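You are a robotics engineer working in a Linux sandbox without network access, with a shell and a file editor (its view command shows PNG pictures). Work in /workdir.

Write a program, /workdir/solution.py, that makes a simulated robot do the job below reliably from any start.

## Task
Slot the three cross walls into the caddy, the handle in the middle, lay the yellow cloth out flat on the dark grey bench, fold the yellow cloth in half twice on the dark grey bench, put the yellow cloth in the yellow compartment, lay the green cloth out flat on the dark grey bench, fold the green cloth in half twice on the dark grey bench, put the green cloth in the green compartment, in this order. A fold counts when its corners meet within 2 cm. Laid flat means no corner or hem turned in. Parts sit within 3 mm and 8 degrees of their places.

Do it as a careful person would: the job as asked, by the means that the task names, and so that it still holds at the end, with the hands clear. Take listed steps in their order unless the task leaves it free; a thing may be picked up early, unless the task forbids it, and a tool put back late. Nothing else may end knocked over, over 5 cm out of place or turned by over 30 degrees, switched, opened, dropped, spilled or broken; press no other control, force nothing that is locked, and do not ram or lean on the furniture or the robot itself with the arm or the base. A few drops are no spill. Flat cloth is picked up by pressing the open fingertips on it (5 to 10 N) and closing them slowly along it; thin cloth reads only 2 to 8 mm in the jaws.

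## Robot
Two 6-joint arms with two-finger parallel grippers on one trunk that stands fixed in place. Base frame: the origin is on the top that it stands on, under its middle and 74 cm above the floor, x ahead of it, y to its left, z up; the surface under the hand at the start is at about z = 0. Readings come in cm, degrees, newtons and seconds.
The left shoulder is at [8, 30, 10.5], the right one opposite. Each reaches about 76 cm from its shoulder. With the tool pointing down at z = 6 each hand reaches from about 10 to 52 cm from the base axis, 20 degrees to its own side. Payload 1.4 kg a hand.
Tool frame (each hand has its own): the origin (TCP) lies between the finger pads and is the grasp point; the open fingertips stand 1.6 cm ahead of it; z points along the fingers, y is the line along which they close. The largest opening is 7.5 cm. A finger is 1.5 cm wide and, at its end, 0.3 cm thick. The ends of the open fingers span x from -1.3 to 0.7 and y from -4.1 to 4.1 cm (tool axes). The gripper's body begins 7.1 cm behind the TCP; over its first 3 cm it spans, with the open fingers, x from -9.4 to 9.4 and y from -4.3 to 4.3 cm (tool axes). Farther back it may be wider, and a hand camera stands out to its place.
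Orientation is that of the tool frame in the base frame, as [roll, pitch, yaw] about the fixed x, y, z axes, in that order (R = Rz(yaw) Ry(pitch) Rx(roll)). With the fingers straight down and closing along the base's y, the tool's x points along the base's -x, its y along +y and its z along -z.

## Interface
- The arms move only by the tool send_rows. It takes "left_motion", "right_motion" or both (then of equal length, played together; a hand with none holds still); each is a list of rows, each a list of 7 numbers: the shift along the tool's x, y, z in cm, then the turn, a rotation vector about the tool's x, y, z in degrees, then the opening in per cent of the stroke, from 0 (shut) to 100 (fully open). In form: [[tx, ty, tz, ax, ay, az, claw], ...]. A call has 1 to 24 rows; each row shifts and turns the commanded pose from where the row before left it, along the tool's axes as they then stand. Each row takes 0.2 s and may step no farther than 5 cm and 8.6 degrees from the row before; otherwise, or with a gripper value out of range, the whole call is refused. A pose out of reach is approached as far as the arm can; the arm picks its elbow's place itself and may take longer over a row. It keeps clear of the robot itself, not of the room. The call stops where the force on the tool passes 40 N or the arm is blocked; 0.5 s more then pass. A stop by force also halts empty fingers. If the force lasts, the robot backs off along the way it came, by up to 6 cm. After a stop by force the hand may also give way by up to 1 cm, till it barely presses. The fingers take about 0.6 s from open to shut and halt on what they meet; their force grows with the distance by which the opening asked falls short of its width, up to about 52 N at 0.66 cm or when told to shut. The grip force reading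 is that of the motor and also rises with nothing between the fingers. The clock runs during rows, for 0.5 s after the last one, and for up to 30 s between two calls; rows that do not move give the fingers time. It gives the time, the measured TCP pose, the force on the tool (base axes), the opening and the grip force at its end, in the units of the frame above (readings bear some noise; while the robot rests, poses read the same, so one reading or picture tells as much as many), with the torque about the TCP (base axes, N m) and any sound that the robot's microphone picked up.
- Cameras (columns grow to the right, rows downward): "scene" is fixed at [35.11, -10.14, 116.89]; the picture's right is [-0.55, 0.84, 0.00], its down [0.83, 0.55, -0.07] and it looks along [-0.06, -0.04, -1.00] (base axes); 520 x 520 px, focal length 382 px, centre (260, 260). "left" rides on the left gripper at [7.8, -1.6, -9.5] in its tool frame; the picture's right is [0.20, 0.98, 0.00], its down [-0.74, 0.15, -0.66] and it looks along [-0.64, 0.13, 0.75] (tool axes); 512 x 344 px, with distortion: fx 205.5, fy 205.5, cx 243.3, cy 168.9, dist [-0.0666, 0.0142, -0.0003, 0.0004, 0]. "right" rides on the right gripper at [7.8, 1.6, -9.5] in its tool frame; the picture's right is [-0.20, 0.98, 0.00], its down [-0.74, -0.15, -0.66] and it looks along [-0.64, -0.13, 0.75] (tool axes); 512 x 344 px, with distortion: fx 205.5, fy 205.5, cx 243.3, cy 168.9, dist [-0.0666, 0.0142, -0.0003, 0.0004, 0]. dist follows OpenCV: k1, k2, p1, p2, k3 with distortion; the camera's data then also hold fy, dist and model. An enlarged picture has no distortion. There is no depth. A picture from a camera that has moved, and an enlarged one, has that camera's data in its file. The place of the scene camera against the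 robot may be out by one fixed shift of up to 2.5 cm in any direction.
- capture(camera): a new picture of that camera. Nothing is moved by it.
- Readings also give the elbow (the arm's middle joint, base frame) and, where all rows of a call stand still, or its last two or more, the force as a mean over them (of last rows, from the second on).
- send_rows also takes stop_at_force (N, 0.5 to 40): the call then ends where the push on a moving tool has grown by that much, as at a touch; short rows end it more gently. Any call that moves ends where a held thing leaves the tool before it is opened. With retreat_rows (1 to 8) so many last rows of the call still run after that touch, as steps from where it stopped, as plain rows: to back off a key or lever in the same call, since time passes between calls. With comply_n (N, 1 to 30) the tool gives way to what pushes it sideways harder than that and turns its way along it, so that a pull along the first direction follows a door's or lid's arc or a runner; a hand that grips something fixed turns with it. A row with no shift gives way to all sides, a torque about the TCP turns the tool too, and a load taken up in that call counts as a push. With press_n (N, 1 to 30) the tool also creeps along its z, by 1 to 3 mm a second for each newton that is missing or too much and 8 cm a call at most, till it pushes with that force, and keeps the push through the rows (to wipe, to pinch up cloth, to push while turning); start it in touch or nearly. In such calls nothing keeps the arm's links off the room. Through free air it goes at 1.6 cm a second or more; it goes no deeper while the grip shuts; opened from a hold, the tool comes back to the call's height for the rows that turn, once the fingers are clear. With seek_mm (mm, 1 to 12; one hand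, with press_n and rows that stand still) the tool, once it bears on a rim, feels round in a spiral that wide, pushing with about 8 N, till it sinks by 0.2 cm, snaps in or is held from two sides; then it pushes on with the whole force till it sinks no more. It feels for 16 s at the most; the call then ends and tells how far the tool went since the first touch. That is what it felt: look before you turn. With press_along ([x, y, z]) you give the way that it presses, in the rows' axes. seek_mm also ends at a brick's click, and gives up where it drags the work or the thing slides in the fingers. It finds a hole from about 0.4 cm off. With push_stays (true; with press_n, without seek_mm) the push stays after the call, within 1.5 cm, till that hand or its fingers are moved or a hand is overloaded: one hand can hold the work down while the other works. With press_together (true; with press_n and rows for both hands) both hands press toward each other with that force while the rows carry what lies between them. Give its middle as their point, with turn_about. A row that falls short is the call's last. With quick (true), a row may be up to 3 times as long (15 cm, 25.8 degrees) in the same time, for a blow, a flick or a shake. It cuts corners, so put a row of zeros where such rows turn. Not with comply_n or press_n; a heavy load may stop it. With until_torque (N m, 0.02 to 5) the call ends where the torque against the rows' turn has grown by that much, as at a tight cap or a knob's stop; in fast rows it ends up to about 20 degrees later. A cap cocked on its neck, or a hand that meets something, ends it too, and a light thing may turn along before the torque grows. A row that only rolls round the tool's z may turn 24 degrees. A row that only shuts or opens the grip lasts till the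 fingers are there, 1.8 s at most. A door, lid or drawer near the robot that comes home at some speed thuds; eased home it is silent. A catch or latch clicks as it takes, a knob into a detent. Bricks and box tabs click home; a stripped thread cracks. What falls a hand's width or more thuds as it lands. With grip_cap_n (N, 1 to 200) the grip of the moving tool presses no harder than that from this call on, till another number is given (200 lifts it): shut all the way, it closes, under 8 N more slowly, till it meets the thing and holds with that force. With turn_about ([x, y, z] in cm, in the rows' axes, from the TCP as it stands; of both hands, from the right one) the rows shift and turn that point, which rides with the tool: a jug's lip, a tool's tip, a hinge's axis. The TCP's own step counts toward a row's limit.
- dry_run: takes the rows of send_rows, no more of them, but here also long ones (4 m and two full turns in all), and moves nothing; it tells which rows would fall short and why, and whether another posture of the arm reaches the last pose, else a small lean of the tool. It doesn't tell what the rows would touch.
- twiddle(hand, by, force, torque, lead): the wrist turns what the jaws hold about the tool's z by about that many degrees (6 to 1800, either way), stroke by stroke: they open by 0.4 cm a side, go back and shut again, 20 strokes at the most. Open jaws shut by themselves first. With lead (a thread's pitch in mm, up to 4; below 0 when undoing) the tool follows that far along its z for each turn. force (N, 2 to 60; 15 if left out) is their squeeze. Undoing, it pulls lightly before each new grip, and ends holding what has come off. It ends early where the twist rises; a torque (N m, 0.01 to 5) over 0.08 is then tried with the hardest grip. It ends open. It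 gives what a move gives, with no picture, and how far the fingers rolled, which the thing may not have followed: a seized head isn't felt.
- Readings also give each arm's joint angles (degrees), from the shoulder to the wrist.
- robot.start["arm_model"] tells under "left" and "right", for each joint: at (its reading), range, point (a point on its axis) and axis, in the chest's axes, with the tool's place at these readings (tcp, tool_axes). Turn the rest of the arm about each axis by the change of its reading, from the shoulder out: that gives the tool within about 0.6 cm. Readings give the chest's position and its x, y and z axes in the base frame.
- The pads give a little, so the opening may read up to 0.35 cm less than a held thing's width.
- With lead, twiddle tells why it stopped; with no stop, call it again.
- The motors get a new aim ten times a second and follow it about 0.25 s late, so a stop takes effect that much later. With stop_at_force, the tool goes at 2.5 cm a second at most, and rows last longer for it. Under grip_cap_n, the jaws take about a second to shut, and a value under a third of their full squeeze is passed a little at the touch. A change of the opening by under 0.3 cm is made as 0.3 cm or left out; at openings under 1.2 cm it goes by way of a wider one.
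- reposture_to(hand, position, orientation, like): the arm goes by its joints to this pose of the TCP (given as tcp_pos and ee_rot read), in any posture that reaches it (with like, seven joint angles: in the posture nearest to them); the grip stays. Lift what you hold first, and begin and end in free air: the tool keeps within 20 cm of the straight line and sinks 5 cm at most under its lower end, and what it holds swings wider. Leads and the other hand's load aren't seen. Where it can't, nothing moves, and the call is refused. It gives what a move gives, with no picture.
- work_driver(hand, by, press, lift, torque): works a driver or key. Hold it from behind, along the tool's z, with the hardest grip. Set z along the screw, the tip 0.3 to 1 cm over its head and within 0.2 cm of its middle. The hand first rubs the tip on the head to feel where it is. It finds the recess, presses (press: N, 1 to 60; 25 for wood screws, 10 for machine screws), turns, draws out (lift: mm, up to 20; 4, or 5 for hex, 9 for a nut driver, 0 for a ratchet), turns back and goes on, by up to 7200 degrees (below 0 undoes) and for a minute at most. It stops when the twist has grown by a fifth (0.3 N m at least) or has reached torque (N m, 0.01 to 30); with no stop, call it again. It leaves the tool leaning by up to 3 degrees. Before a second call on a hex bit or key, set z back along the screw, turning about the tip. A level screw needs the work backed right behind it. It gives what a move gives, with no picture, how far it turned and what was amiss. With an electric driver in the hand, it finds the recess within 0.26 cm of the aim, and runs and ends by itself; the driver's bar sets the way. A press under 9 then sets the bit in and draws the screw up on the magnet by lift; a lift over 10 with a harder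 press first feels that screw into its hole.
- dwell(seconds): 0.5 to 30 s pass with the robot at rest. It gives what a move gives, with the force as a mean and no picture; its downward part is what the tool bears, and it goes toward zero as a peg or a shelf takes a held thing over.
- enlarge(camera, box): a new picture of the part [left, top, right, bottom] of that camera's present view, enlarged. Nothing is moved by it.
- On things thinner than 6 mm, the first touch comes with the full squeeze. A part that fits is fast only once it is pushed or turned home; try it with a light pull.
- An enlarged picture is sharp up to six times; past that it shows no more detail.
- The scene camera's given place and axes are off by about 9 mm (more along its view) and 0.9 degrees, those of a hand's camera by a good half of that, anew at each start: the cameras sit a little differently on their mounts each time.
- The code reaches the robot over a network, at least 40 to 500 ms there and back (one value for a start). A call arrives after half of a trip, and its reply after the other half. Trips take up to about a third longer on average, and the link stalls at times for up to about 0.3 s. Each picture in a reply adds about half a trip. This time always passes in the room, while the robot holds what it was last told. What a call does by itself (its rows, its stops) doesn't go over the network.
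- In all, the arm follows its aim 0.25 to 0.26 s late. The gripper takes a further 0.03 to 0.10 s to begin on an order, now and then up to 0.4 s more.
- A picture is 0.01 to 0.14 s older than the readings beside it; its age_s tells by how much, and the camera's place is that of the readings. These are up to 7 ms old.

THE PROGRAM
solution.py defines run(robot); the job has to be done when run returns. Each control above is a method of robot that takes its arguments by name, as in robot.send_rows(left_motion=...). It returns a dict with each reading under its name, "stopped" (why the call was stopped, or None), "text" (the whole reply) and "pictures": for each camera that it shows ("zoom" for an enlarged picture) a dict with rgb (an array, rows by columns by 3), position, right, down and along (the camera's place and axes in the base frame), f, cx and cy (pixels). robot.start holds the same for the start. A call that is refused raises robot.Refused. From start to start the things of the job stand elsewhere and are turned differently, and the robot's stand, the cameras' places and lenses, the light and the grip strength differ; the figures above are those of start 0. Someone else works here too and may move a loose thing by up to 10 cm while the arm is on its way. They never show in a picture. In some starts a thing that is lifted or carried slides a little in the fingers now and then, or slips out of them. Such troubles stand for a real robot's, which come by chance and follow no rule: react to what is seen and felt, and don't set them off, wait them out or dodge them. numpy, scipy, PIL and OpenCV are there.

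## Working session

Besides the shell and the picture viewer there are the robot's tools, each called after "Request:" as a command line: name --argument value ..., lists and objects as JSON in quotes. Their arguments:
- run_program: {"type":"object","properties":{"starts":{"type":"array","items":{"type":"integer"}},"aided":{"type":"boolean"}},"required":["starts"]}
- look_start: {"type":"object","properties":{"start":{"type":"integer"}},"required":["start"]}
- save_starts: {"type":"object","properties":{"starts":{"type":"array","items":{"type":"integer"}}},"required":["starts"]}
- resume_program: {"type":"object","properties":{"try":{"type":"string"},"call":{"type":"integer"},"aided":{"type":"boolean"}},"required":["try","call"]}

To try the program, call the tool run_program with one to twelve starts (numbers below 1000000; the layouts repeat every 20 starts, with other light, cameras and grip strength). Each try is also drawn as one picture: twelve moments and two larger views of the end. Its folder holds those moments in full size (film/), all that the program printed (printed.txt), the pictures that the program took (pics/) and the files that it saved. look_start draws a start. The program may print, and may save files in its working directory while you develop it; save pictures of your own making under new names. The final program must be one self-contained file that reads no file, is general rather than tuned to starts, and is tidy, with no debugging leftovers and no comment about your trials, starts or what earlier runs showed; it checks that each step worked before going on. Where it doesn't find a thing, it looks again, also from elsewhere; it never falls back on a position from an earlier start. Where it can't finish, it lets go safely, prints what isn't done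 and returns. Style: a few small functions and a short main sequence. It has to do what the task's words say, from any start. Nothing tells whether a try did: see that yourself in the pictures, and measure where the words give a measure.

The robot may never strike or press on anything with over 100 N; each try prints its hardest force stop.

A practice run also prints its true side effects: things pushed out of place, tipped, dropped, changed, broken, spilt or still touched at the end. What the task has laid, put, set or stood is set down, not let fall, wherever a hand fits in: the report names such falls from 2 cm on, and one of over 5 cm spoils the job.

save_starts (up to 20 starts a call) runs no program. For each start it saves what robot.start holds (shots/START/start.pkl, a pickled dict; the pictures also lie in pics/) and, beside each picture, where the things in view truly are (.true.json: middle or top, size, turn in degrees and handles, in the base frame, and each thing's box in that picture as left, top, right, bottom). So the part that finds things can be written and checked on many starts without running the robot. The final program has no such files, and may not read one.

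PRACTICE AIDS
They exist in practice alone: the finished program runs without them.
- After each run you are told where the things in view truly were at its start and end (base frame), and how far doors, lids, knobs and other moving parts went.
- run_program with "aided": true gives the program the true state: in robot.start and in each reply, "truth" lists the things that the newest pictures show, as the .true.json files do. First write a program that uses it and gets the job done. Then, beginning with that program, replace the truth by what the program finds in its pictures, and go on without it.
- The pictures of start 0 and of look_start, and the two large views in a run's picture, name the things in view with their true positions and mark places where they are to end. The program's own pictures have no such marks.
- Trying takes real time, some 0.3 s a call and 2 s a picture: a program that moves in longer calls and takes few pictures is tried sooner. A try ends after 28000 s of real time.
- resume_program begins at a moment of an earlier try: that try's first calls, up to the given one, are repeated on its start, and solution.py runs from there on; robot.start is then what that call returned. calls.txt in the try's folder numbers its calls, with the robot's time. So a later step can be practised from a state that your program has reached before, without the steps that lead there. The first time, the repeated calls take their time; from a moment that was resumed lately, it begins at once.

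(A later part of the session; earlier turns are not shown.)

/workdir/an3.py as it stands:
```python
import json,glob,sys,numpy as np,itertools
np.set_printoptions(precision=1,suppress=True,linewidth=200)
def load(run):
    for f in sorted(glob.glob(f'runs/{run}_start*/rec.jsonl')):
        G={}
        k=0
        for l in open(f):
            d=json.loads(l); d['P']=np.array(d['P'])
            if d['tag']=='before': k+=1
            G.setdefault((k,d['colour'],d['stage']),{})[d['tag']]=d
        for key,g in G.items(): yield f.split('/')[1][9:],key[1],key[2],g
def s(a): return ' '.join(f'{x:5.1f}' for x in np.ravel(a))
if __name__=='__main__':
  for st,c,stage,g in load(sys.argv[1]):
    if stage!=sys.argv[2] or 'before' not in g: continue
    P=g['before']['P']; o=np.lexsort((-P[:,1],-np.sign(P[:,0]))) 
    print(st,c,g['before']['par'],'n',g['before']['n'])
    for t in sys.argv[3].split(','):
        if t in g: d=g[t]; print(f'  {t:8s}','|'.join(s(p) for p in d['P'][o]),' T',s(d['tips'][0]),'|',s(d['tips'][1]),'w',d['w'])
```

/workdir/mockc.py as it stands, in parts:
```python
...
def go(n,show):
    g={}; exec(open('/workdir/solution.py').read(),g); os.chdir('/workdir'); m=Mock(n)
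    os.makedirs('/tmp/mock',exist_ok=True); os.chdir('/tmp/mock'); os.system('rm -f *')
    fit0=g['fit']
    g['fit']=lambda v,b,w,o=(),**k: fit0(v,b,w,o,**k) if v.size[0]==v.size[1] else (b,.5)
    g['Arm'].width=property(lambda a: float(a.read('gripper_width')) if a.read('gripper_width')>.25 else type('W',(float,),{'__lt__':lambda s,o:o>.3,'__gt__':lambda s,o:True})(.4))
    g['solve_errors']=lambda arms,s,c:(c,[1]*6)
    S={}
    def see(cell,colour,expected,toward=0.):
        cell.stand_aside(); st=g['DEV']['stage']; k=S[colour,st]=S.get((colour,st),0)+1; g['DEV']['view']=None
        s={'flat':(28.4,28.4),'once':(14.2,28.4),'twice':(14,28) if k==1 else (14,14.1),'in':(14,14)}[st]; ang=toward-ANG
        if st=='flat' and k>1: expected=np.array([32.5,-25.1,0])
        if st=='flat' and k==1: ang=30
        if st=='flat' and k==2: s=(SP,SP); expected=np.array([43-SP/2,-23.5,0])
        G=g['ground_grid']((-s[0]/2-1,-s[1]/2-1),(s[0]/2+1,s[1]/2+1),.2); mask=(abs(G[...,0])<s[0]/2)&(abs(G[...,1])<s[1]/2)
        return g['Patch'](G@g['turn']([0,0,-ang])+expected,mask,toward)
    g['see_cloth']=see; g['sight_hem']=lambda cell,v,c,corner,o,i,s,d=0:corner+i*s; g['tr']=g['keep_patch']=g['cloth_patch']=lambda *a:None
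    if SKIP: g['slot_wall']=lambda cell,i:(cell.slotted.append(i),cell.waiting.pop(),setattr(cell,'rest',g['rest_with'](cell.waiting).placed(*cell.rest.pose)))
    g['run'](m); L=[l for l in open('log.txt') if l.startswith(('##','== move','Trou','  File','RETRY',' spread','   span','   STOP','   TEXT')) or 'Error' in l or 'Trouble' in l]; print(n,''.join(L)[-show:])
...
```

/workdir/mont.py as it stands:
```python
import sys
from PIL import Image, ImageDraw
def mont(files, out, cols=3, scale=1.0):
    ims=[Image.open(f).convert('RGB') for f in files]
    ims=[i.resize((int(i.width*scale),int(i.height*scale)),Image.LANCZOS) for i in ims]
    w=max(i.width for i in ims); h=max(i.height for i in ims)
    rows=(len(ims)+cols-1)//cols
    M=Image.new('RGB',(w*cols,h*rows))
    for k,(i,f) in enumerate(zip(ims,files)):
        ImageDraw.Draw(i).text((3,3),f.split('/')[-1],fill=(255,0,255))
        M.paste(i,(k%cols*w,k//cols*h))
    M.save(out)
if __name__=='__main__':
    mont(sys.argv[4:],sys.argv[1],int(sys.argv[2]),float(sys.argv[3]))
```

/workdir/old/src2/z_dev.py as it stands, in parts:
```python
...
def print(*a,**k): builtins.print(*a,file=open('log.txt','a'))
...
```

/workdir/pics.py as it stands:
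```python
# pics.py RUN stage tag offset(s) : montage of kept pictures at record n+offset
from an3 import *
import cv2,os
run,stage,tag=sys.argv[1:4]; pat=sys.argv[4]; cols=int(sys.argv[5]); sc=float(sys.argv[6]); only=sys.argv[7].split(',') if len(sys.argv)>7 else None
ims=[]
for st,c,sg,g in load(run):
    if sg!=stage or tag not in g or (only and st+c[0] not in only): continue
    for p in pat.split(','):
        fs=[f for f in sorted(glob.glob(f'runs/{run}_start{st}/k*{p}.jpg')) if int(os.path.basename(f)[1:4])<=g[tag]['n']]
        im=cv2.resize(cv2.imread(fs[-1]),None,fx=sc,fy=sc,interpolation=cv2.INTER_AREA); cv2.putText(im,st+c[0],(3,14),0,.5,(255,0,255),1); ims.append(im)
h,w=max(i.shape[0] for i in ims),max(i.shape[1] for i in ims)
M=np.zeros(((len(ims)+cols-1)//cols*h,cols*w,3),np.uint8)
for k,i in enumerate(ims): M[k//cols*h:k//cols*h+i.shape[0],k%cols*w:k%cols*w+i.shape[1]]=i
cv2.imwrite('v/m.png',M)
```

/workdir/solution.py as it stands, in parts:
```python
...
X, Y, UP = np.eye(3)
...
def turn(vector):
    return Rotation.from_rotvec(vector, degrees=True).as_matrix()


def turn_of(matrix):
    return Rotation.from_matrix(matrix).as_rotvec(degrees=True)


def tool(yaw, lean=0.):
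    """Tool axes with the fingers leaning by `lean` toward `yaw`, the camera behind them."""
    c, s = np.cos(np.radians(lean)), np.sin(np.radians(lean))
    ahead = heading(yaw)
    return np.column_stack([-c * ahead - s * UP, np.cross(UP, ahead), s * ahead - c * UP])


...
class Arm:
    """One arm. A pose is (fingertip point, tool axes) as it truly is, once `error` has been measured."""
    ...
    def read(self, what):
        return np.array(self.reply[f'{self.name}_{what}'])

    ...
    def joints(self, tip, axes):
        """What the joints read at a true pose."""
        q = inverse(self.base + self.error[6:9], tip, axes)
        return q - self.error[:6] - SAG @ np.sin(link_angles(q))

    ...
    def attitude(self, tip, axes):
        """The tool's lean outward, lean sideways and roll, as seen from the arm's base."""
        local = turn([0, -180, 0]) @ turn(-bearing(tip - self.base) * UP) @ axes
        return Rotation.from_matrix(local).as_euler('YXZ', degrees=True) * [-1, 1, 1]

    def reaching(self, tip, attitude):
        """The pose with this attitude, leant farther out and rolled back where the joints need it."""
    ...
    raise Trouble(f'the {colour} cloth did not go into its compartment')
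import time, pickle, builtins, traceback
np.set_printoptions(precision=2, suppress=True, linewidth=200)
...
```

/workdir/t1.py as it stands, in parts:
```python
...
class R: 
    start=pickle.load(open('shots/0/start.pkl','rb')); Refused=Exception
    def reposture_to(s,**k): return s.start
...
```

View /workdir/v/m1.png

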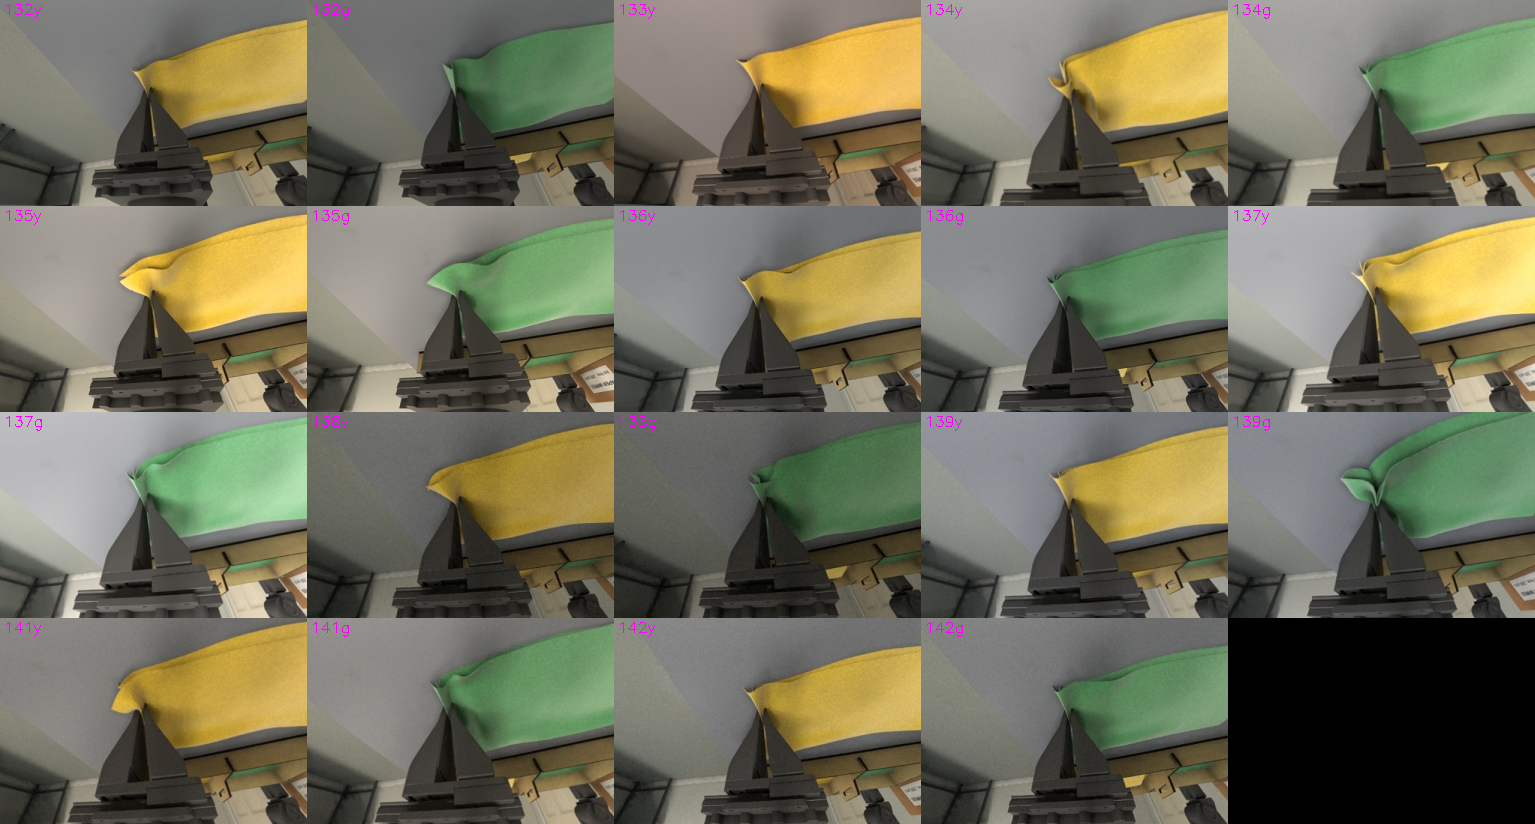

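View /workdir/v/m.png

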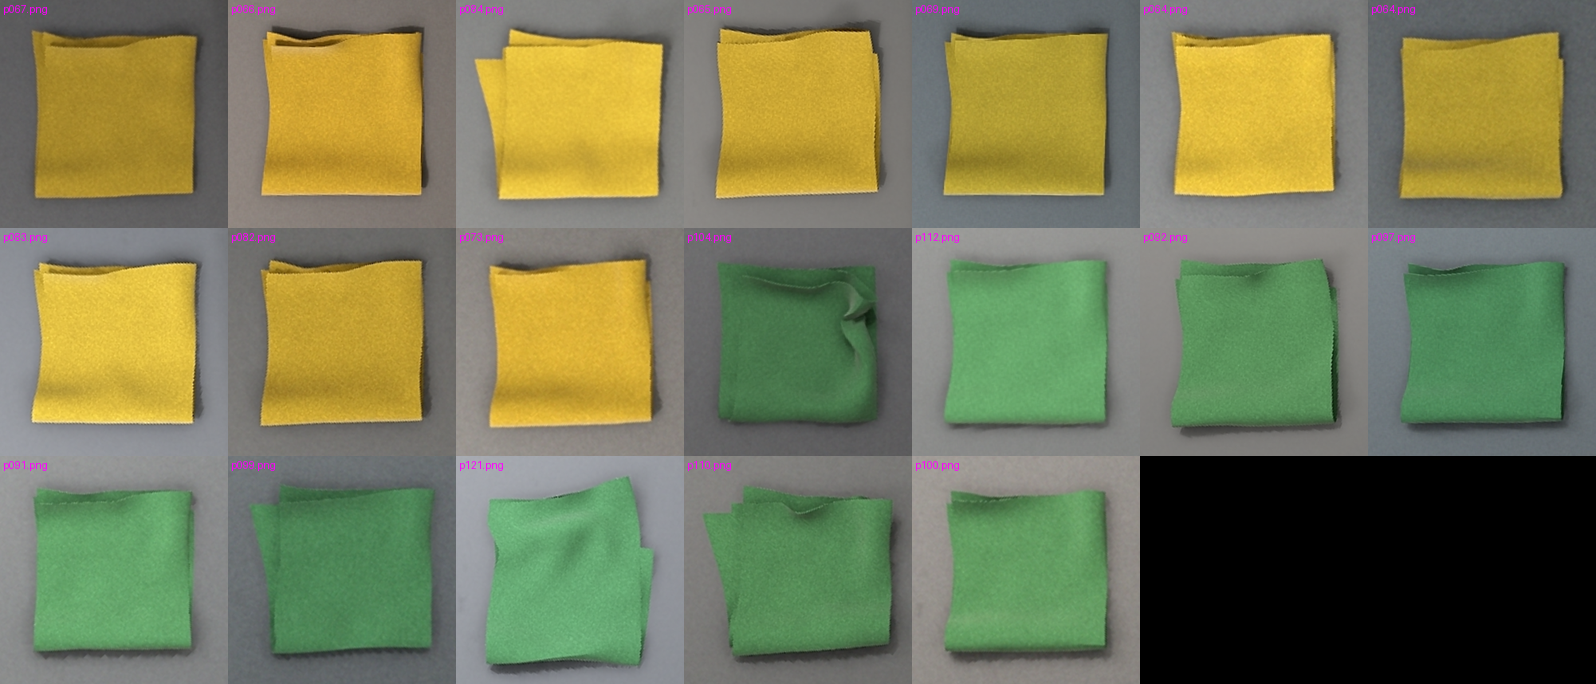

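```bash
cd /workdir && grep -E "pinched r|missed" runs/079_start139/log.txt | cut -c1-160 | tail -5; for s in 132 138 139 137; do echo -- $s; awk '/PAR in/,/## .*in call|TROUBLE/' runs/079_start$s/log.txt | grep -E "down l|pushed r|gripped l" | sed 's/ real=[0-9]*//; s/  */ /g' | cut -c1-170; done; python3 pics.py 079 in under unl 6 0.5
```

```text
  pinched r t=393.5 c=233 real=515 tip=[ 41.88 -18.99  -0.03] d=[0.06 0.07 0.02] dR=[ 0.3 -0.8 -0.5] F=[ 2.7  0.1 10.7] w=0.33
  pinched r t=598.5 c=339 real=840 tip=[ 32.35 -37.96   0.08] d=[-0.22  0.25  0.1 ] dR=[0.1 0.4 0.4] F=[-1.7  0.   8.2] w=0.21
  pinched r t=678.9 c=385 real=1007 tip=[ 41.42 -18.62   0.03] d=[-0.06  0.1   0.11] dR=[ 0.1 -1.3  0.5] F=[3.6 0.3 8.9] w=0.44
   missed   w [2.99 0.23] d [ 0.8  0.8 25.6 26.  26.2 26.6] P [-14.5  -6.9   0.2] [12.  -5.4  1.4] [11.5 -5.1  0.9] [-14.1  -6.2   0.1]
  pinched r t=723.1 c=411 real=1080 tip=[ 38.52 -17.71   0.02] d=[-0.89  0.12  0.1 ] dR=[0.1 0.6 0.1] F=[3.3 0.3 8.7] w=0.36
-- 132
 down l t=453.4 c=278 tip=[ 29.26 -17.22 1.41] d=[-0.2 0.2 -0.15] dR=[ 0.2 -0. -0.1] F=[ 0.6 -0.7 5.4] w=3.23
 pushed r t=465.4 c=283 tip=[ 29.24 -20.91 0.41] d=[-0.32 -1.69 0.11] dR=[-2.9 0.2 -2.4] F=[ -4.1 -10.7 7.1] w=7.48
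 gripped l t=472.0 c=288 tip=[ 29.15 -16.59 0.89] d=[-0.26 -0.09 0.35] dR=[-0.6 -0. -0.4] F=[-0.4 -1.6 1.6] w=0.2
 down l t=765.0 c=459 tip=[ 29.07 -17.91 1.43] d=[-0.07 0.15 -0.12] dR=[ 0.3 0.1 -0. ] F=[-0.1 -0.3 3.8] w=3.25
 pushed r t=777.1 c=464 tip=[ 29. -21.64 0.45] d=[-0.23 -1.77 0.15] dR=[-3.1 0.2 -2. ] F=[-3.5 -9.3 5.4] w=7.5
 gripped l t=783.8 c=469 tip=[ 28.75 -17.05 0.57] d=[-0.34 0.09 0.03] dR=[ 0. 0.5 -0.9] F=[ 0.8 -1.1 2.2] w=0.0
 down l t=809.3 c=487 tip=[ 28.86 -16.45 1.39] d=[-0.1 0.21 -0.16] dR=[ 0.2 0.2 -0. ] F=[ 0.5 -0.3 5.6] w=3.25
 pushed r t=821.3 c=492 tip=[ 28.87 -20.29 0.42] d=[-0.12 -1.82 0.12] dR=[-3.4 0.3 -1.6] F=[-3.9 -8.1 8.2] w=7.48
 gripped l t=828.0 c=497 tip=[ 28.77 -15.78 0.81] d=[-0.18 -0.03 0.27] dR=[-0.5 0.1 -0.6] F=[-0.7 -0.6 2.5] w=0.0
 down l t=880.8 c=531 tip=[ 28.98 -17.93 1.44] d=[-0.22 0.07 -0.12] dR=[ 0.2 0.3 -0.1] F=[-0.7 1.2 4.5] w=3.26
 pushed r t=892.8 c=536 tip=[ 29.2 -21.81 0.4 ] d=[-0.06 -2. 0.1 ] dR=[-3.5 0.1 -1.9] F=[ -4.2 -10. 7. ] w=7.5
 gripped l t=899.5 c=541 tip=[ 29.01 -17.02 0.47] d=[-0.16 0.07 -0.08] dR=[ 0.1 0.3 -0.4] F=[ 0.5 -0.9 1. ] w=0.0
-- 138
 down l t=445.9 c=245 tip=[ 29.51 -17.33 1.69] d=[-0.06 0.19 0.13] dR=[-0.2 -0.2 0.1] F=[-0.7 0.3 6. ] w=3.29
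 pushed r t=458.6 c=250 tip=[ 29.75 -21.08 0.37] d=[ 0.04 -1.76 0.07] dR=[-3.4 -0.3 -1.9] F=[-3.1 -8.7 6.5] w=7.47
 gripped l t=466.0 c=255 tip=[ 29.45 -16.84 1.35] d=[-0.05 -0.24 0.8 ] dR=[-1.7 -0.4 -0.6] F=[-0.2 -1.7 2.2] w=0.2
 down l t=725.5 c=390 tip=[ 28.01 -17.2 1.72] d=[-0.21 0.17 0.17] dR=[-0.2 -0.1 -0. ] F=[0.7 1. 5.1] w=3.26
 pushed r t=738.1 c=395 tip=[ 28.29 -20.74 0.39] d=[-0.07 -1.57 0.09] dR=[-2.9 0.1 -2.1] F=[-2.6 -8.8 5.4] w=7.45
 gripped l t=745.6 c=400 tip=[ 28.07 -16.72 1.44] d=[-0.07 -0.27 0.9 ] dR=[-1.6 -0.4 -0.7] F=[-0.6 -1.4 2.3] w=0.18
 down l t=805.4 c=436 tip=[ 29.23 -17.25 1.63] d=[-0.02 0.12 0.08] dR=[0.1 0. 0.1] F=[-2.3 1.6 5.9] w=3.23
 pushed r t=818.1 c=441 tip=[ 29.15 -21.02 0.38] d=[-0.1 -1.85 0.08] dR=[-3.4 0.1 -1.6] F=[-3.9 -8.1 6.6] w=7.44
 gripped l t=825.6 c=446 tip=[ 29.28 -16.88 1.28] d=[ 0.03 -0.43 0.74] dR=[-1.6 -0.8 -0.6] F=[ 0.7 -1.7 2.2] w=0.18
 down l t=885.2 c=482 tip=[ 28.97 -17.26 1.69] d=[-0.05 0. 0.13] dR=[-0.4 0.1 -0. ] F=[-1.8 3.2 5.3] w=3.29
 pushed r t=898.1 c=487 tip=[ 29.06 -20.97 0.37] d=[-0.03 -1.9 0.07] dR=[-3.4 -0.2 -1.8] F=[-3.7 -9. 5.5] w=7.45
 gripped l t=905.4 c=492 tip=[ 28.93 -16.84 1.38] d=[-0.07 -0.5 0.83] dR=[-1.8 -0.5 -0.8] F=[ 0.5 -1.1 2.2] w=0.19
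-- 139
 down l t=486.1 c=284 tip=[ 30.16 -17.24 1.57] d=[0.26 0.07 0.01] dR=[ 0.1 -0.6 0.3] F=[0.7 1.9 6.4] w=3.22
 pushed r t=499.0 c=289 tip=[ 29.88 -20.99 0.38] d=[-0.09 -1.87 0.08] dR=[-3.4 -0.3 -2.4] F=[ -3.9 -10.4 5.9] w=7.47
 gripped l t=506.5 c=294 tip=[ 29.99 -16.78 1.12] d=[ 0.13 -0.39 0.57] dR=[-1.1 -0.4 -0.2] F=[ 0.7 -1.7 2.9] w=0.23
 down l t=813.7 c=460 tip=[ 29.13 -16.14 1.59] d=[-0.07 0.08 0.03] dR=[ 0. -0.1 -0.4] F=[-0.2 0.4 5.3] w=3.26
 pushed r t=826.5 c=465 tip=[ 28.47 -19.7 0.69] d=[-0.8 -1.67 0.39] dR=[-3.1 0.6 -1.6] F=[-4.1 -8.8 4.2] w=7.44
 gripped l t=834.0 c=470 tip=[ 29.02 -15.48 1.03] d=[-0.14 -0.18 0.49] dR=[-1. 0.2 -0.9] F=[ 0.5 -1.6 1.4] w=0.16
 down l t=890.2 c=501 tip=[ 31.02 -16.01 1.53] d=[-0.02 0.26 -0.02] dR=[ 0.4 -0.1 0.3] F=[-0.2 2. 6. ] w=3.26
 pushed r t=903.1 c=506 tip=[ 30.99 -19.83 0.37] d=[-0.02 -1.76 0.07] dR=[-3.1 -0. -1.9] F=[-3.8 -8.3 5.3] w=7.45
 gripped l t=910.6 c=511 tip=[ 30.99 -15.69 1.28] d=[-0.07 -0.34 0.74] dR=[-1.6 -0.5 -0.8] F=[ 0. -1. 2.5] w=0.17
 down l t=970.7 c=546 tip=[ 30.67 -15.54 1.55] d=[ 0.02 0.23 -0. ] dR=[ 0.1 -0.4 0.4] F=[0. 1.6 6.7] w=3.29
 pushed r t=983.5 c=551 tip=[ 30.65 -19.34 0.39] d=[ 0. -1.76 0.09] dR=[-2.7 -0.1 -1.7] F=[-2.3 -8.2 6. ] w=7.45
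 gripped l t=990.9 c=556 tip=[ 30.66 -14.97 1.33] d=[ 0.01 -0.12 0.79] dR=[-1. -0.5 -0.9] F=[ 0.3 -1.9 2.5] w=0.17
-- 137
 down l t=407.2 c=252 tip=[ 30.42 -17.98 1.74] d=[-0.17 0.13 0.18] dR=[-0.2 -0.5 -0.4] F=[0.3 0.9 5. ] w=3.14
 pushed r t=419.3 c=257 tip=[ 30.35 -21.82 0.41] d=[-0.21 -1.9 0.11] dR=[-3.8 -0.1 -2. ] F=[-3.6 -8.6 6.7] w=7.47
 gripped l t=426.0 c=262 tip=[ 30.56 -17.51 1.22] d=[-0.05 -0.31 0.68] dR=[-1.2 -0.5 -0.9] F=[ 1. -1.3 2.7] w=0.26
 down l t=666.2 c=400 tip=[ 29.35 -18.29 1.8 ] d=[0.06 0.03 0.24] dR=[-0.1 -0.3 0.4] F=[-1.3 3.9 6.6] w=3.23
 pushed r t=678.2 c=405 tip=[ 29.16 -21.99 0.43] d=[-0.22 -1.87 0.13] dR=[-3.2 -0.2 -1.9] F=[-2.5 -7.7 4.9] w=7.49
 gripped l t=685.0 c=410 tip=[ 29.52 -17.8 1.39] d=[ 0.27 -0.4 0.85] dR=[-1.7 -0.9 -0.8] F=[ 0. -0.5 2.4] w=0.22
```

View /workdir/v/m.png

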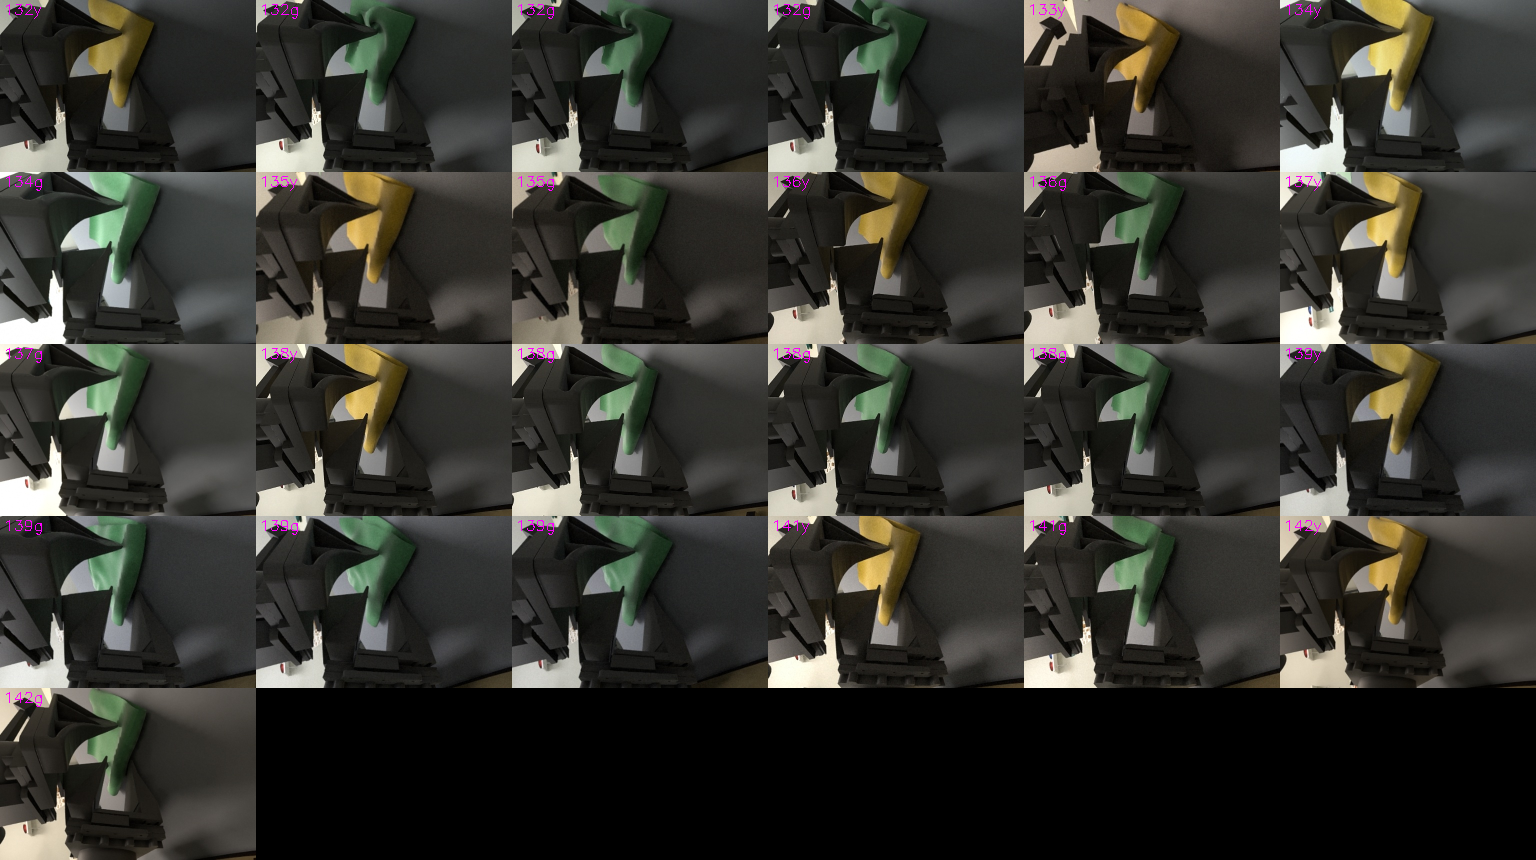

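```bash
cd /workdir && awk '/^## green call/,/greenonce/' runs/079_start132/log.txt | sed 's/ real=[0-9]*//; s/  */ /g; s/\[ /[/g' | grep -E "see |slide|tug|spread|RETRY|span|swiv" | cut -c1-290 | sed 's/top [0-9.]* d \[[^]]*\]//'; python3 mont.py v/m.png 4 1 $(ls runs/079_start132/*c.jpg | awk -F'[_c]' '{n=$3+0; if(n>=300&&n<=400) print}'); grep -h "see yellow\|see green" runs/079_start13[4-9]/log.txt | grep "area 7" | sed 's/  */ /g; s/\[ /[/g' | cut -c1-130
```

```text
 see green at [13.8 -62.3] 8.1 size [20.08 21.95] area 339 sides [17.26 18.57 21.41 14.25] fill [0.3 0.33 0.3 0.36] TRUE open 0.46  corners [7.6 -74.7 0.2] [21.5 -71.8 0.1] [21.4 -53.9 0.1] [2.6 -53.1 0.1]
 slide [13.8 -62.3 0. ] -> [32.5 -58.3 0. ] by -8 cost -5 path [20. -60. 38.96 -56.9 ]
 see green at [27.18 -61.55] -13.6 size [27.57 27.54] area 642 sides [19.39 26.14 26.77 26.13] fill [0.28 0.32 0.28 0.39] TRUE open 0.87  corners [10.5 -72.2 0.3] [37.8 -70.5 0.1] [43. -52.1 0.6] [17.3 -45.7 0.1]
 slide [27.18 -61.55 0. ] -> [32.5 -24.93 0. ] by 14 cost -6 path [31. -52. 33.97 -14.75]
 see green at [31.85 -26.48] -3.9 size [28.08 29.12] area 746 sides [27.27 27.39 27.42 26.78] fill [0.29 0.29 0.25 0.3 ] TRUE open 1.0  corners [16.8 -40.1 0.2] [44.1 -41.5 0.1] [46.6 -13.8 0.1] [18.8 -12.4 0.1] err [0.3 0.2 0.4 0.5]
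 tug [43.79 -41.16 0. ]
 see green at [33.7 -27.9] -3.1 size [28.22 29.09] area 752 sides [27.38 27.16 27.39 27.36] fill [0.29 0.32 0.26 0.3 ] TRUE open 1.0  corners [18.8 -41.7 0.3] [46.6 -42.5 0.1] [47.9 -14.6 0.1] [20.3 -13.9 0.1] err [0.2 0.4 0.4 0.4]
 tug [47.76 -14.81 0. ]
 see green at [35.37 -26.72] -5.3 size [28.24 28.98] area 753 sides [27.51 27.43 27.47 27.04] fill [0.31 0.3 0.27 0.28] TRUE open 1.0  corners [19.9 -39.9 0.3] [47.4 -42. 0.1] [50.4 -14.2 0.1] [22.6 -12.3 0.1] err [0.3 0.2 0.4 0.3]
 swivelled 5 r t=580.9 c=343 tip=[33.29 -25.09 0.11] d=[0.79 -0.17 0.07] dR=[0.4 -2.4 0.3] F=[3.9 -1.4 7. ] w=7.46
 see green at [33.8 -25.2] -0.9 size [28.19 29.01] area 750 sides [27.17 27.35 27.56 26.95] fill [0.3 0.31 0.26 0.28] TRUE open 1.0  corners [19.5 -39.6 0.2] [46.9 -39.4 0.1] [47.8 -11.7 0.1] [19.9 -11.6 0.1] err [0.4 0.3 0.4 0.4]
 see green at [25.12 -24.8 ] -3.2 size [14.82 28.78] area 388 sides [27.7 13.78 27.59 13.64] fill [0.28 0.29 0.31 0.28] TRUE open 0.52  corners [30.9 -39.7 0.1] [30.8 -39.5 0.2] [32.6 -11.6 0.1] [31.8 -11.6 0.1]
 see yellow at [39.74 -68.28] 0.9 size [28.73 28.84] area 718 sides [27.46 25.75 27.68 27.77] fill [0.29 0.29 0.3 0.29] TRUE open 
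 see yellow at [34.95 -24.41] 15.8 size [29.34 28.92] area 778 sides [27.85 27.97 27.84 27.86] fill [0.29 0.27 0.27 0.24] TRUE ope
 see yellow at [33.31 -24.88] 9.4 size [29.05 28.72] area 769 sides [27.23 27.86 27.57 27.66] fill [0.29 0.3 0.29 0.26] TRUE open 
 see yellow at [32.7 -24.8] 3.1 size [28.98 28.54] area 764 sides [27.42 27.41 27.21 27.59] fill [0.28 0.32 0.3 0.27] TRUE open 1.
 see green at [14.24 -61.76] 4.0 size [29.86 29.12] area 798 sides [27.87 27.94 27.66 28.16] fill [0.32 0.32 0.32 0.28] TRUE open 
 see green at [32.54 -58.14] 0.4 size [29.71 28.93] area 793 sides [27.56 28.22 27.58 28.05] fill [0.29 0.31 0.32 0.28] TRUE open 
 see green at [32.35 -25.34] 0.4 size [29.31 28.93] area 785 sides [27.76 27.95 27.76 27.75] fill [0.29 0.3 0.29 0.29] TRUE open 1
 see yellow at [42.07 -68.86] 3.8 size [29.58 28.85] area 775 sides [27.65 25.18 27.55 28.02] fill [0.29 0.39 0.29 0.28] TRUE open
 see yellow at [32.52 -25.04] 1.3 size [29.33 28.77] area 779 sides [27.57 27.96 27.58 27.76] fill [0.3 0.29 0.3 0.26] TRUE open 1
 see green at [11.78 -62.27] -24.2 size [29.66 28.89] area 788 sides [27.79 28.04 27.87 28.22] fill [0.28 0.29 0.3 0.27] TRUE open
 see green at [32.7 -58.3] 0.0 size [29.6 28.8] area 786 sides [27.65 27.9 27.61 28.1 ] fill [0.29 0.31 0.31 0.26] TRUE open 1.0 t
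 see green at [32.78 -25.08] 0.9 size [29.42 28.87] area 783 sides [27.76 28.16 27.49 27.7 ] fill [0.29 0.3 0.31 0.27] TRUE open 1
 see yellow at [33.09 -25.31] 3.9 size [29.14 28.73] area 772 sides [27.63 27.98 27.48 27.51] fill [0.28 0.28 0.3 0.27] TRUE open 
 see green at [14.05 -68.52] -6.3 size [29.97 27.37] area 742 sides [26.97 27.5 25.1 27.98] fill [0.29 0.32 0.3 0.26] TRUE open 1.
 see green at [31.52 -64.6 ] 3.0 size [29.41 28.54] area 773 sides [27.43 27.81 27.24 27.79] fill [0.3 0.29 0.29 0.28] TRUE open 1
 see green at [33.04 -25.83] 1.3 size [29.14 28.78] area 774 sides [27.57 27.96 27.58 27.56] fill [0.3 0.29 0.28 0.26] TRUE open 1
 see yellow at [39.73 -69.26] 7.7 size [29.1 28.84] area 722 sides [27.44 24.13 27.95 27.81] fill [0.29 0.31 0.29 0.27] TRUE open 
 see yellow at [33.68 -25.81] 8.1 size [29.26 28.81] area 773 sides [27.7 27.64 27.52 27.81] fill [0.28 0.31 0.29 0.26] TRUE open 
 see yellow at [32.95 -25.36] 3.1 size [28.94 28.62] area 764 sides [27.41 27.59 27.42 27.39] fill [0.28 0.29 0.3 0.28] TRUE open 
 see green at [14.34 -60.54] 0.4 size [29.71 28.93] area 793 sides [27.77 27.96 27.76 28.16] fill [0.29 0.3 0.31 0.28] TRUE open 1
 see green at [31.79 -56.68] 0.8 size [29.44 28.86] area 790 sides [27.63 28.05 27.77 27.96] fill [0.31 0.29 0.29 0.29] TRUE open 
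 see green at [32.82 -26.22] 1.3 size [29.17 28.82] area 783 sides [27.57 27.96 27.77 27.76] fill [0.3 0.3 0.29 0.28] TRUE open 1.
 see yellow at [35.3 -58.25] -11.1 size [29.03 29.14] area 756 sides [27.64 27.76 27.6 25.49] fill [0.3 0.3 0.29 0.28] TRUE open 1
 see yellow at [31.81 -25.48] -1.7 size [29.03 28.85] area 777 sides [27.77 27.77 27.77 27.77] fill [0.28 0.3 0.28 0.28] TRUE open
 see green at [8.05 -67.29] -1.9 size [29.83 28.76] area 779 sides [27.75 27.86 24.16 28.38] fill [0.3 0.31 0.36 0.28] TRUE open 1
 see green at [32.09 -63.28] 0.9 size [29.62 28.87] area 790 sides [27.77 28.16 27.68 28.05] fill [0.29 0.29 0.3 0.27] TRUE open 1
 see green at [32.53 -25.34] 1.3 size [29.34 28.97] area 784 sides [27.77 28.16 27.78 27.76] fill [0.28 0.28 0.29 0.28] TRUE open 
 see yellow at [34.35 -59.18] -4.9 size [28.37 28.83] area 721 sides [27.45 27.69 27.21 23.55] fill [0.29 0.29 0.36 0.27] TRUE ope
 see yellow at [32.87 -25.15] 3.4 size [29.29 28.83] area 775 sides [27.63 27.81 27.63 27.81] fill [0.29 0.3 0.28 0.25] TRUE open 
 see green at [8.4 -60.1] 3.9 size [29.62 28.77] area 781 sides [27.6 28.03 27.56 27.87] fill [0.28 0.3 0.3 0.28] TRUE open 1.0 to
 see green at [32.34 -56.24] 0.4 size [29.32 28.73] area 778 sides [27.56 27.95 27.56 27.95] fill [0.29 0.3 0.28 0.26] TRUE open 1
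 see green at [32.39 -25.3 ] 0.9 size [29.4 28.83] area 777 sides [27.66 27.96 27.57 27.7 ] fill [0.29 0.3 0.3 0.26] TRUE open 1.0
```

View /workdir/v/m.png

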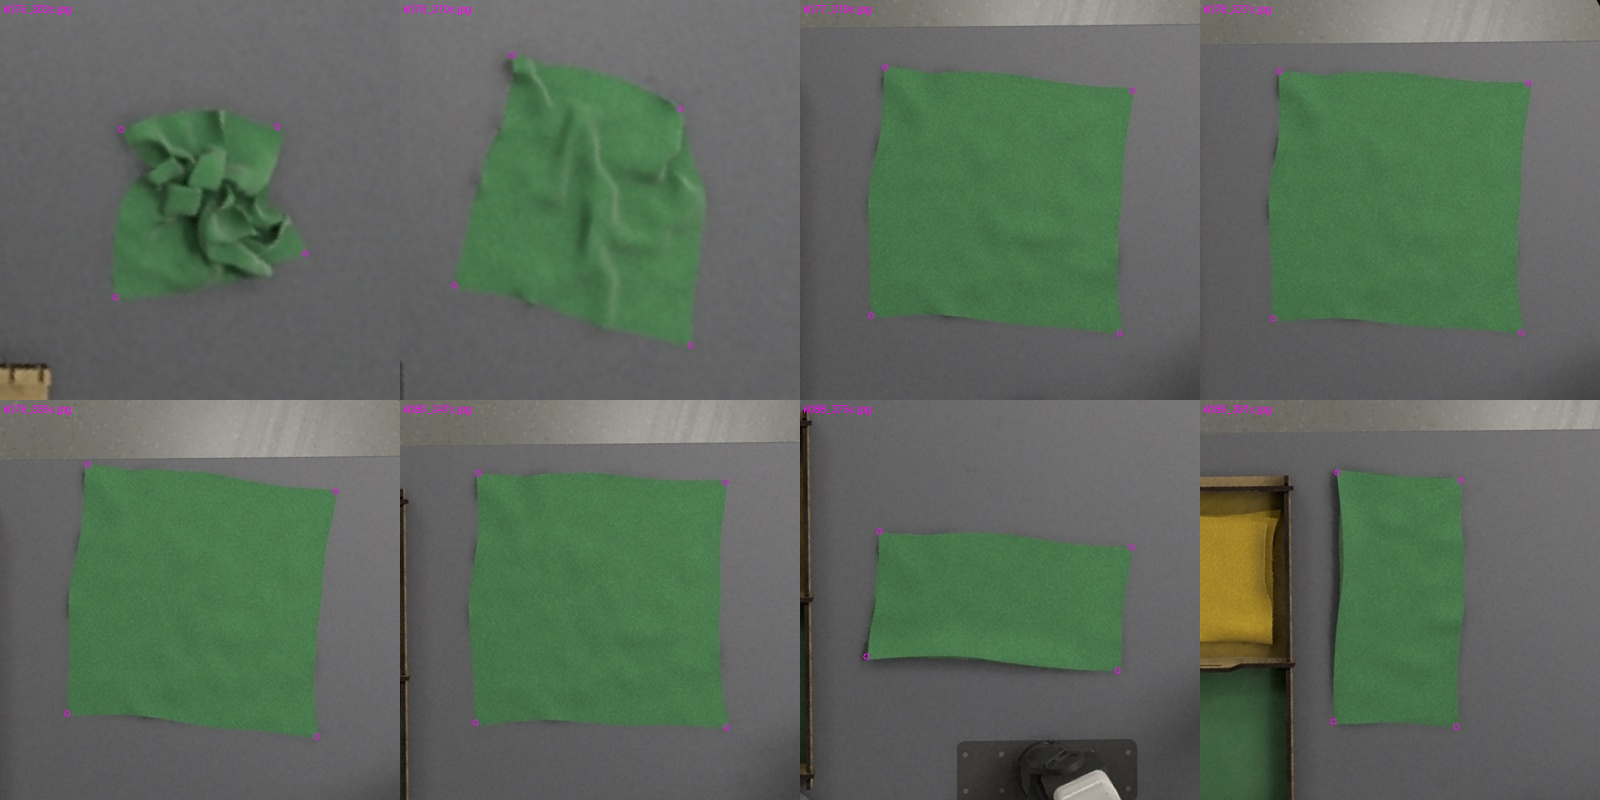

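```bash
cd /workdir && cat mockc.py; cat > t30.py <<'E'
import pickle,sys
exec(open('solution.py').read().split("import time, pickle")[0])
np.set_printoptions(precision=1,suppress=True,linewidth=200)
class R:
    Refused=Exception
    start=pickle.load(open('shots/0/start.pkl','rb'))
    def reposture_to(s,**k): return s.start
arms=[Arm(R(),'left'),Arm(R(),'right')]
for e in (0,5,-3):
  for a in arms: a.error[3]=e
  for sgn,s in ((-1,0),(1,6),(1,9)):
    print('err',e,'way',sgn,'s',s)
    for a,y,lean in zip(arms,(-12.6,-37.4),(20,8)):
        line=''
        for x,h,t in ((0,4,0),(-4-s,14.6,12),(-2-s,12.4,12),(2.5-s,10.8,16),(6.5-s,8.6,20),(11.5-s,3,20),(13.5-s,.8,20)):
            way=sgn*X; tip=np.array([32.5+sgn*x,y,h]); ax=turn(t*np.cross(UP,way))@tool(-90,lean)
            try:
                p=a.reaching(tip,a.attitude(tip,ax)); line+=f" | {np.linalg.norm(turn_of(p[1]@ax.T)):4.1f} q5 {a.joints(*p)[5]:4.0f}"
            except Trouble: line+=' | XX'
        print('  ',a.name[0],line)
E
python3 t30.py
```

```text
# whole pipeline offline, with a made-up cloth
import sys,pickle,os,numpy as np
from mock import Mock
def go(n,show):
    g={}; exec(open('/workdir/solution.py').read(),g); os.chdir('/workdir'); m=Mock(n)
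    os.makedirs('/tmp/mock',exist_ok=True); os.chdir('/tmp/mock'); os.system('rm -f *')
    fit0=g['fit']
    g['fit']=lambda v,b,w,o=(),**k: fit0(v,b,w,o,**k) if v.size[0]==v.size[1] else (b,.5)
    g['Arm'].width=property(lambda a: float(a.read('gripper_width')) if a.read('gripper_width')>.25 else type('W',(float,),{'__lt__':lambda s,o:o>.3,'__gt__':lambda s,o:True})(.4))
    g['solve_errors']=lambda arms,s,c:(c,[1]*6)
    S={}
    def see(cell,colour,expected,toward=0.):
        cell.stand_aside(); st=g['DEV']['stage']; k=S[colour,st]=S.get((colour,st),0)+1; g['DEV']['view']=None
        s={'flat':(28.4,28.4),'once':(14.2,28.4),'twice':(14,28) if k==1 else (14,14.1),'in':(14,14)}[st]; ang=toward-ANG
        if st=='flat' and k>1: expected=np.array([32.5,-25.1,0])
        if st=='flat' and k==1: ang=30
        if st=='flat' and k==2: s=(SP,SP); expected=np.array([43-SP/2,-23.5,0])
        G=g['ground_grid']((-s[0]/2-1,-s[1]/2-1),(s[0]/2+1,s[1]/2+1),.2); mask=(abs(G[...,0])<s[0]/2)&(abs(G[...,1])<s[1]/2)
        return g['Patch'](G@g['turn']([0,0,-ang])+expected,mask,toward)
    g['see_cloth']=see; g['sight_hem']=lambda cell,v,c,corner,o,i,s,d=0:corner+i*s; g['tr']=g['keep_patch']=g['cloth_patch']=lambda *a:None
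    if SKIP: g['slot_wall']=lambda cell,i:(cell.slotted.append(i),cell.waiting.pop(),setattr(cell,'rest',g['rest_with'](cell.waiting).placed(*cell.rest.pose)))
    g['run'](m); L=[l for l in open('log.txt') if l.startswith(('##','== move','Trou','  File','RETRY',' spread','   span','   STOP','   TEXT')) or 'Error' in l or 'Trouble' in l]; print(n,''.join(L)[-show:])
ANG=float(os.environ.get('ANG',0)); SKIP=int(os.environ.get('SKIP',1)); SP=float(os.environ.get('SP',20))
for n in sys.argv[2:]: go(int(n),int(sys.argv[1]))
err 0 way -1 s 0
   l  |  0.0 q5   32 |  2.5 q5   35 |  0.0 q5   33 |  0.0 q5   29 |  0.0 q5   25 |  0.0 q5   19 |  0.0 q5   16
   r  |  0.0 q5   71 |  0.0 q5   71 |  0.0 q5   70 |  0.0 q5   65 |  0.0 q5   58 |  0.0 q5   46 |  0.0 q5   39
err 0 way 1 s 6
   l  |  0.0 q5   32 |  1.5 q5   22 |  0.0 q5   25 |  4.5 q5   30 |  9.5 q5   35 | 12.5 q5   40 | 14.0 q5   41
   r  |  0.0 q5   71 |  9.5 q5   66 |  1.5 q5   68 |  2.0 q5   72 |  3.5 q5   75 |  0.0 q5   77 |  0.0 q5   78
err 0 way 1 s 9
   l  |  0.0 q5   32 |  0.0 q5   19 |  0.0 q5   21 |  1.0 q5   27 |  5.0 q5   32 |  7.5 q5   37 |  9.0 q5   39
   r  |  0.0 q5   71 | 11.5 q5   62 |  2.0 q5   65 |  1.0 q5   70 |  1.5 q5   74 |  0.0 q5   76 |  0.0 q5   77
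err 5 way -1 s 0
   l  |  0.0 q5   32 |  2.5 q5   35 |  0.0 q5   33 |  0.0 q5   29 |  0.0 q5   25 |  0.0 q5   19 |  0.0 q5   16
   r  |  0.0 q5   71 |  0.0 q5   71 |  0.0 q5   70 |  0.0 q5   65 |  0.0 q5   58 |  0.0 q5   46 |  0.0 q5   39
err 5 way 1 s 6
   l  |  0.0 q5   32 |  0.0 q5   22 |  0.0 q5   25 |  4.0 q5   30 |  9.5 q5   35 | 12.5 q5   40 | 14.0 q5   41
   r  |  0.0 q5   71 |  1.5 q5   66 |  0.0 q5   68 |  0.0 q5   72 |  0.0 q5   75 |  0.0 q5   77 |  0.0 q5   78
err 5 way 1 s 9
   l  |  0.0 q5   32 |  0.0 q5   19 |  0.0 q5   21 |  0.0 q5   27 |  5.0 q5   32 |  7.5 q5   37 |  9.0 q5   39
   r  |  0.0 q5   71 |  3.0 q5   62 |  0.0 q5   65 |  0.0 q5   70 |  0.0 q5   74 |  0.0 q5   76 |  0.0 q5   77
err -3 way -1 s 0
   l  |  0.0 q5   32 |  2.5 q5   35 |  0.0 q5   33 |  0.0 q5   29 |  0.0 q5   25 |  0.0 q5   19 |  0.0 q5   16
   r  |  0.0 q5   71 |  0.0 q5   71 |  0.0 q5   70 |  0.0 q5   65 |  0.0 q5   58 |  0.0 q5   46 |  0.0 q5   39
err -3 way 1 s 6
   l  |  0.0 q5   32 |  2.5 q5   22 |  1.0 q5   25 |  5.0 q5   30 |  9.5 q5   35 | 12.5 q5   40 | 14.0 q5   41
   r  |  0.0 q5   71 | 14.0 q5   66 |  5.5 q5   68 |  5.5 q5   72 |  6.5 q5   75 |  0.5 q5   77 |  0.0 q5   78
err -3 way 1 s 9
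   l  |  0.0 q5   32 |  0.0 q5   19 |  0.0 q5   21 |  2.0 q5   27 |  6.0 q5   32 |  7.5 q5   37 |  9.0 q5   39
   r  |  0.0 q5   71 | 17.0 q5   62 |  7.0 q5   65 |  5.0 q5   70 |  4.5 q5   74 |  0.0 q5   76 |  0.0 q5   77
```

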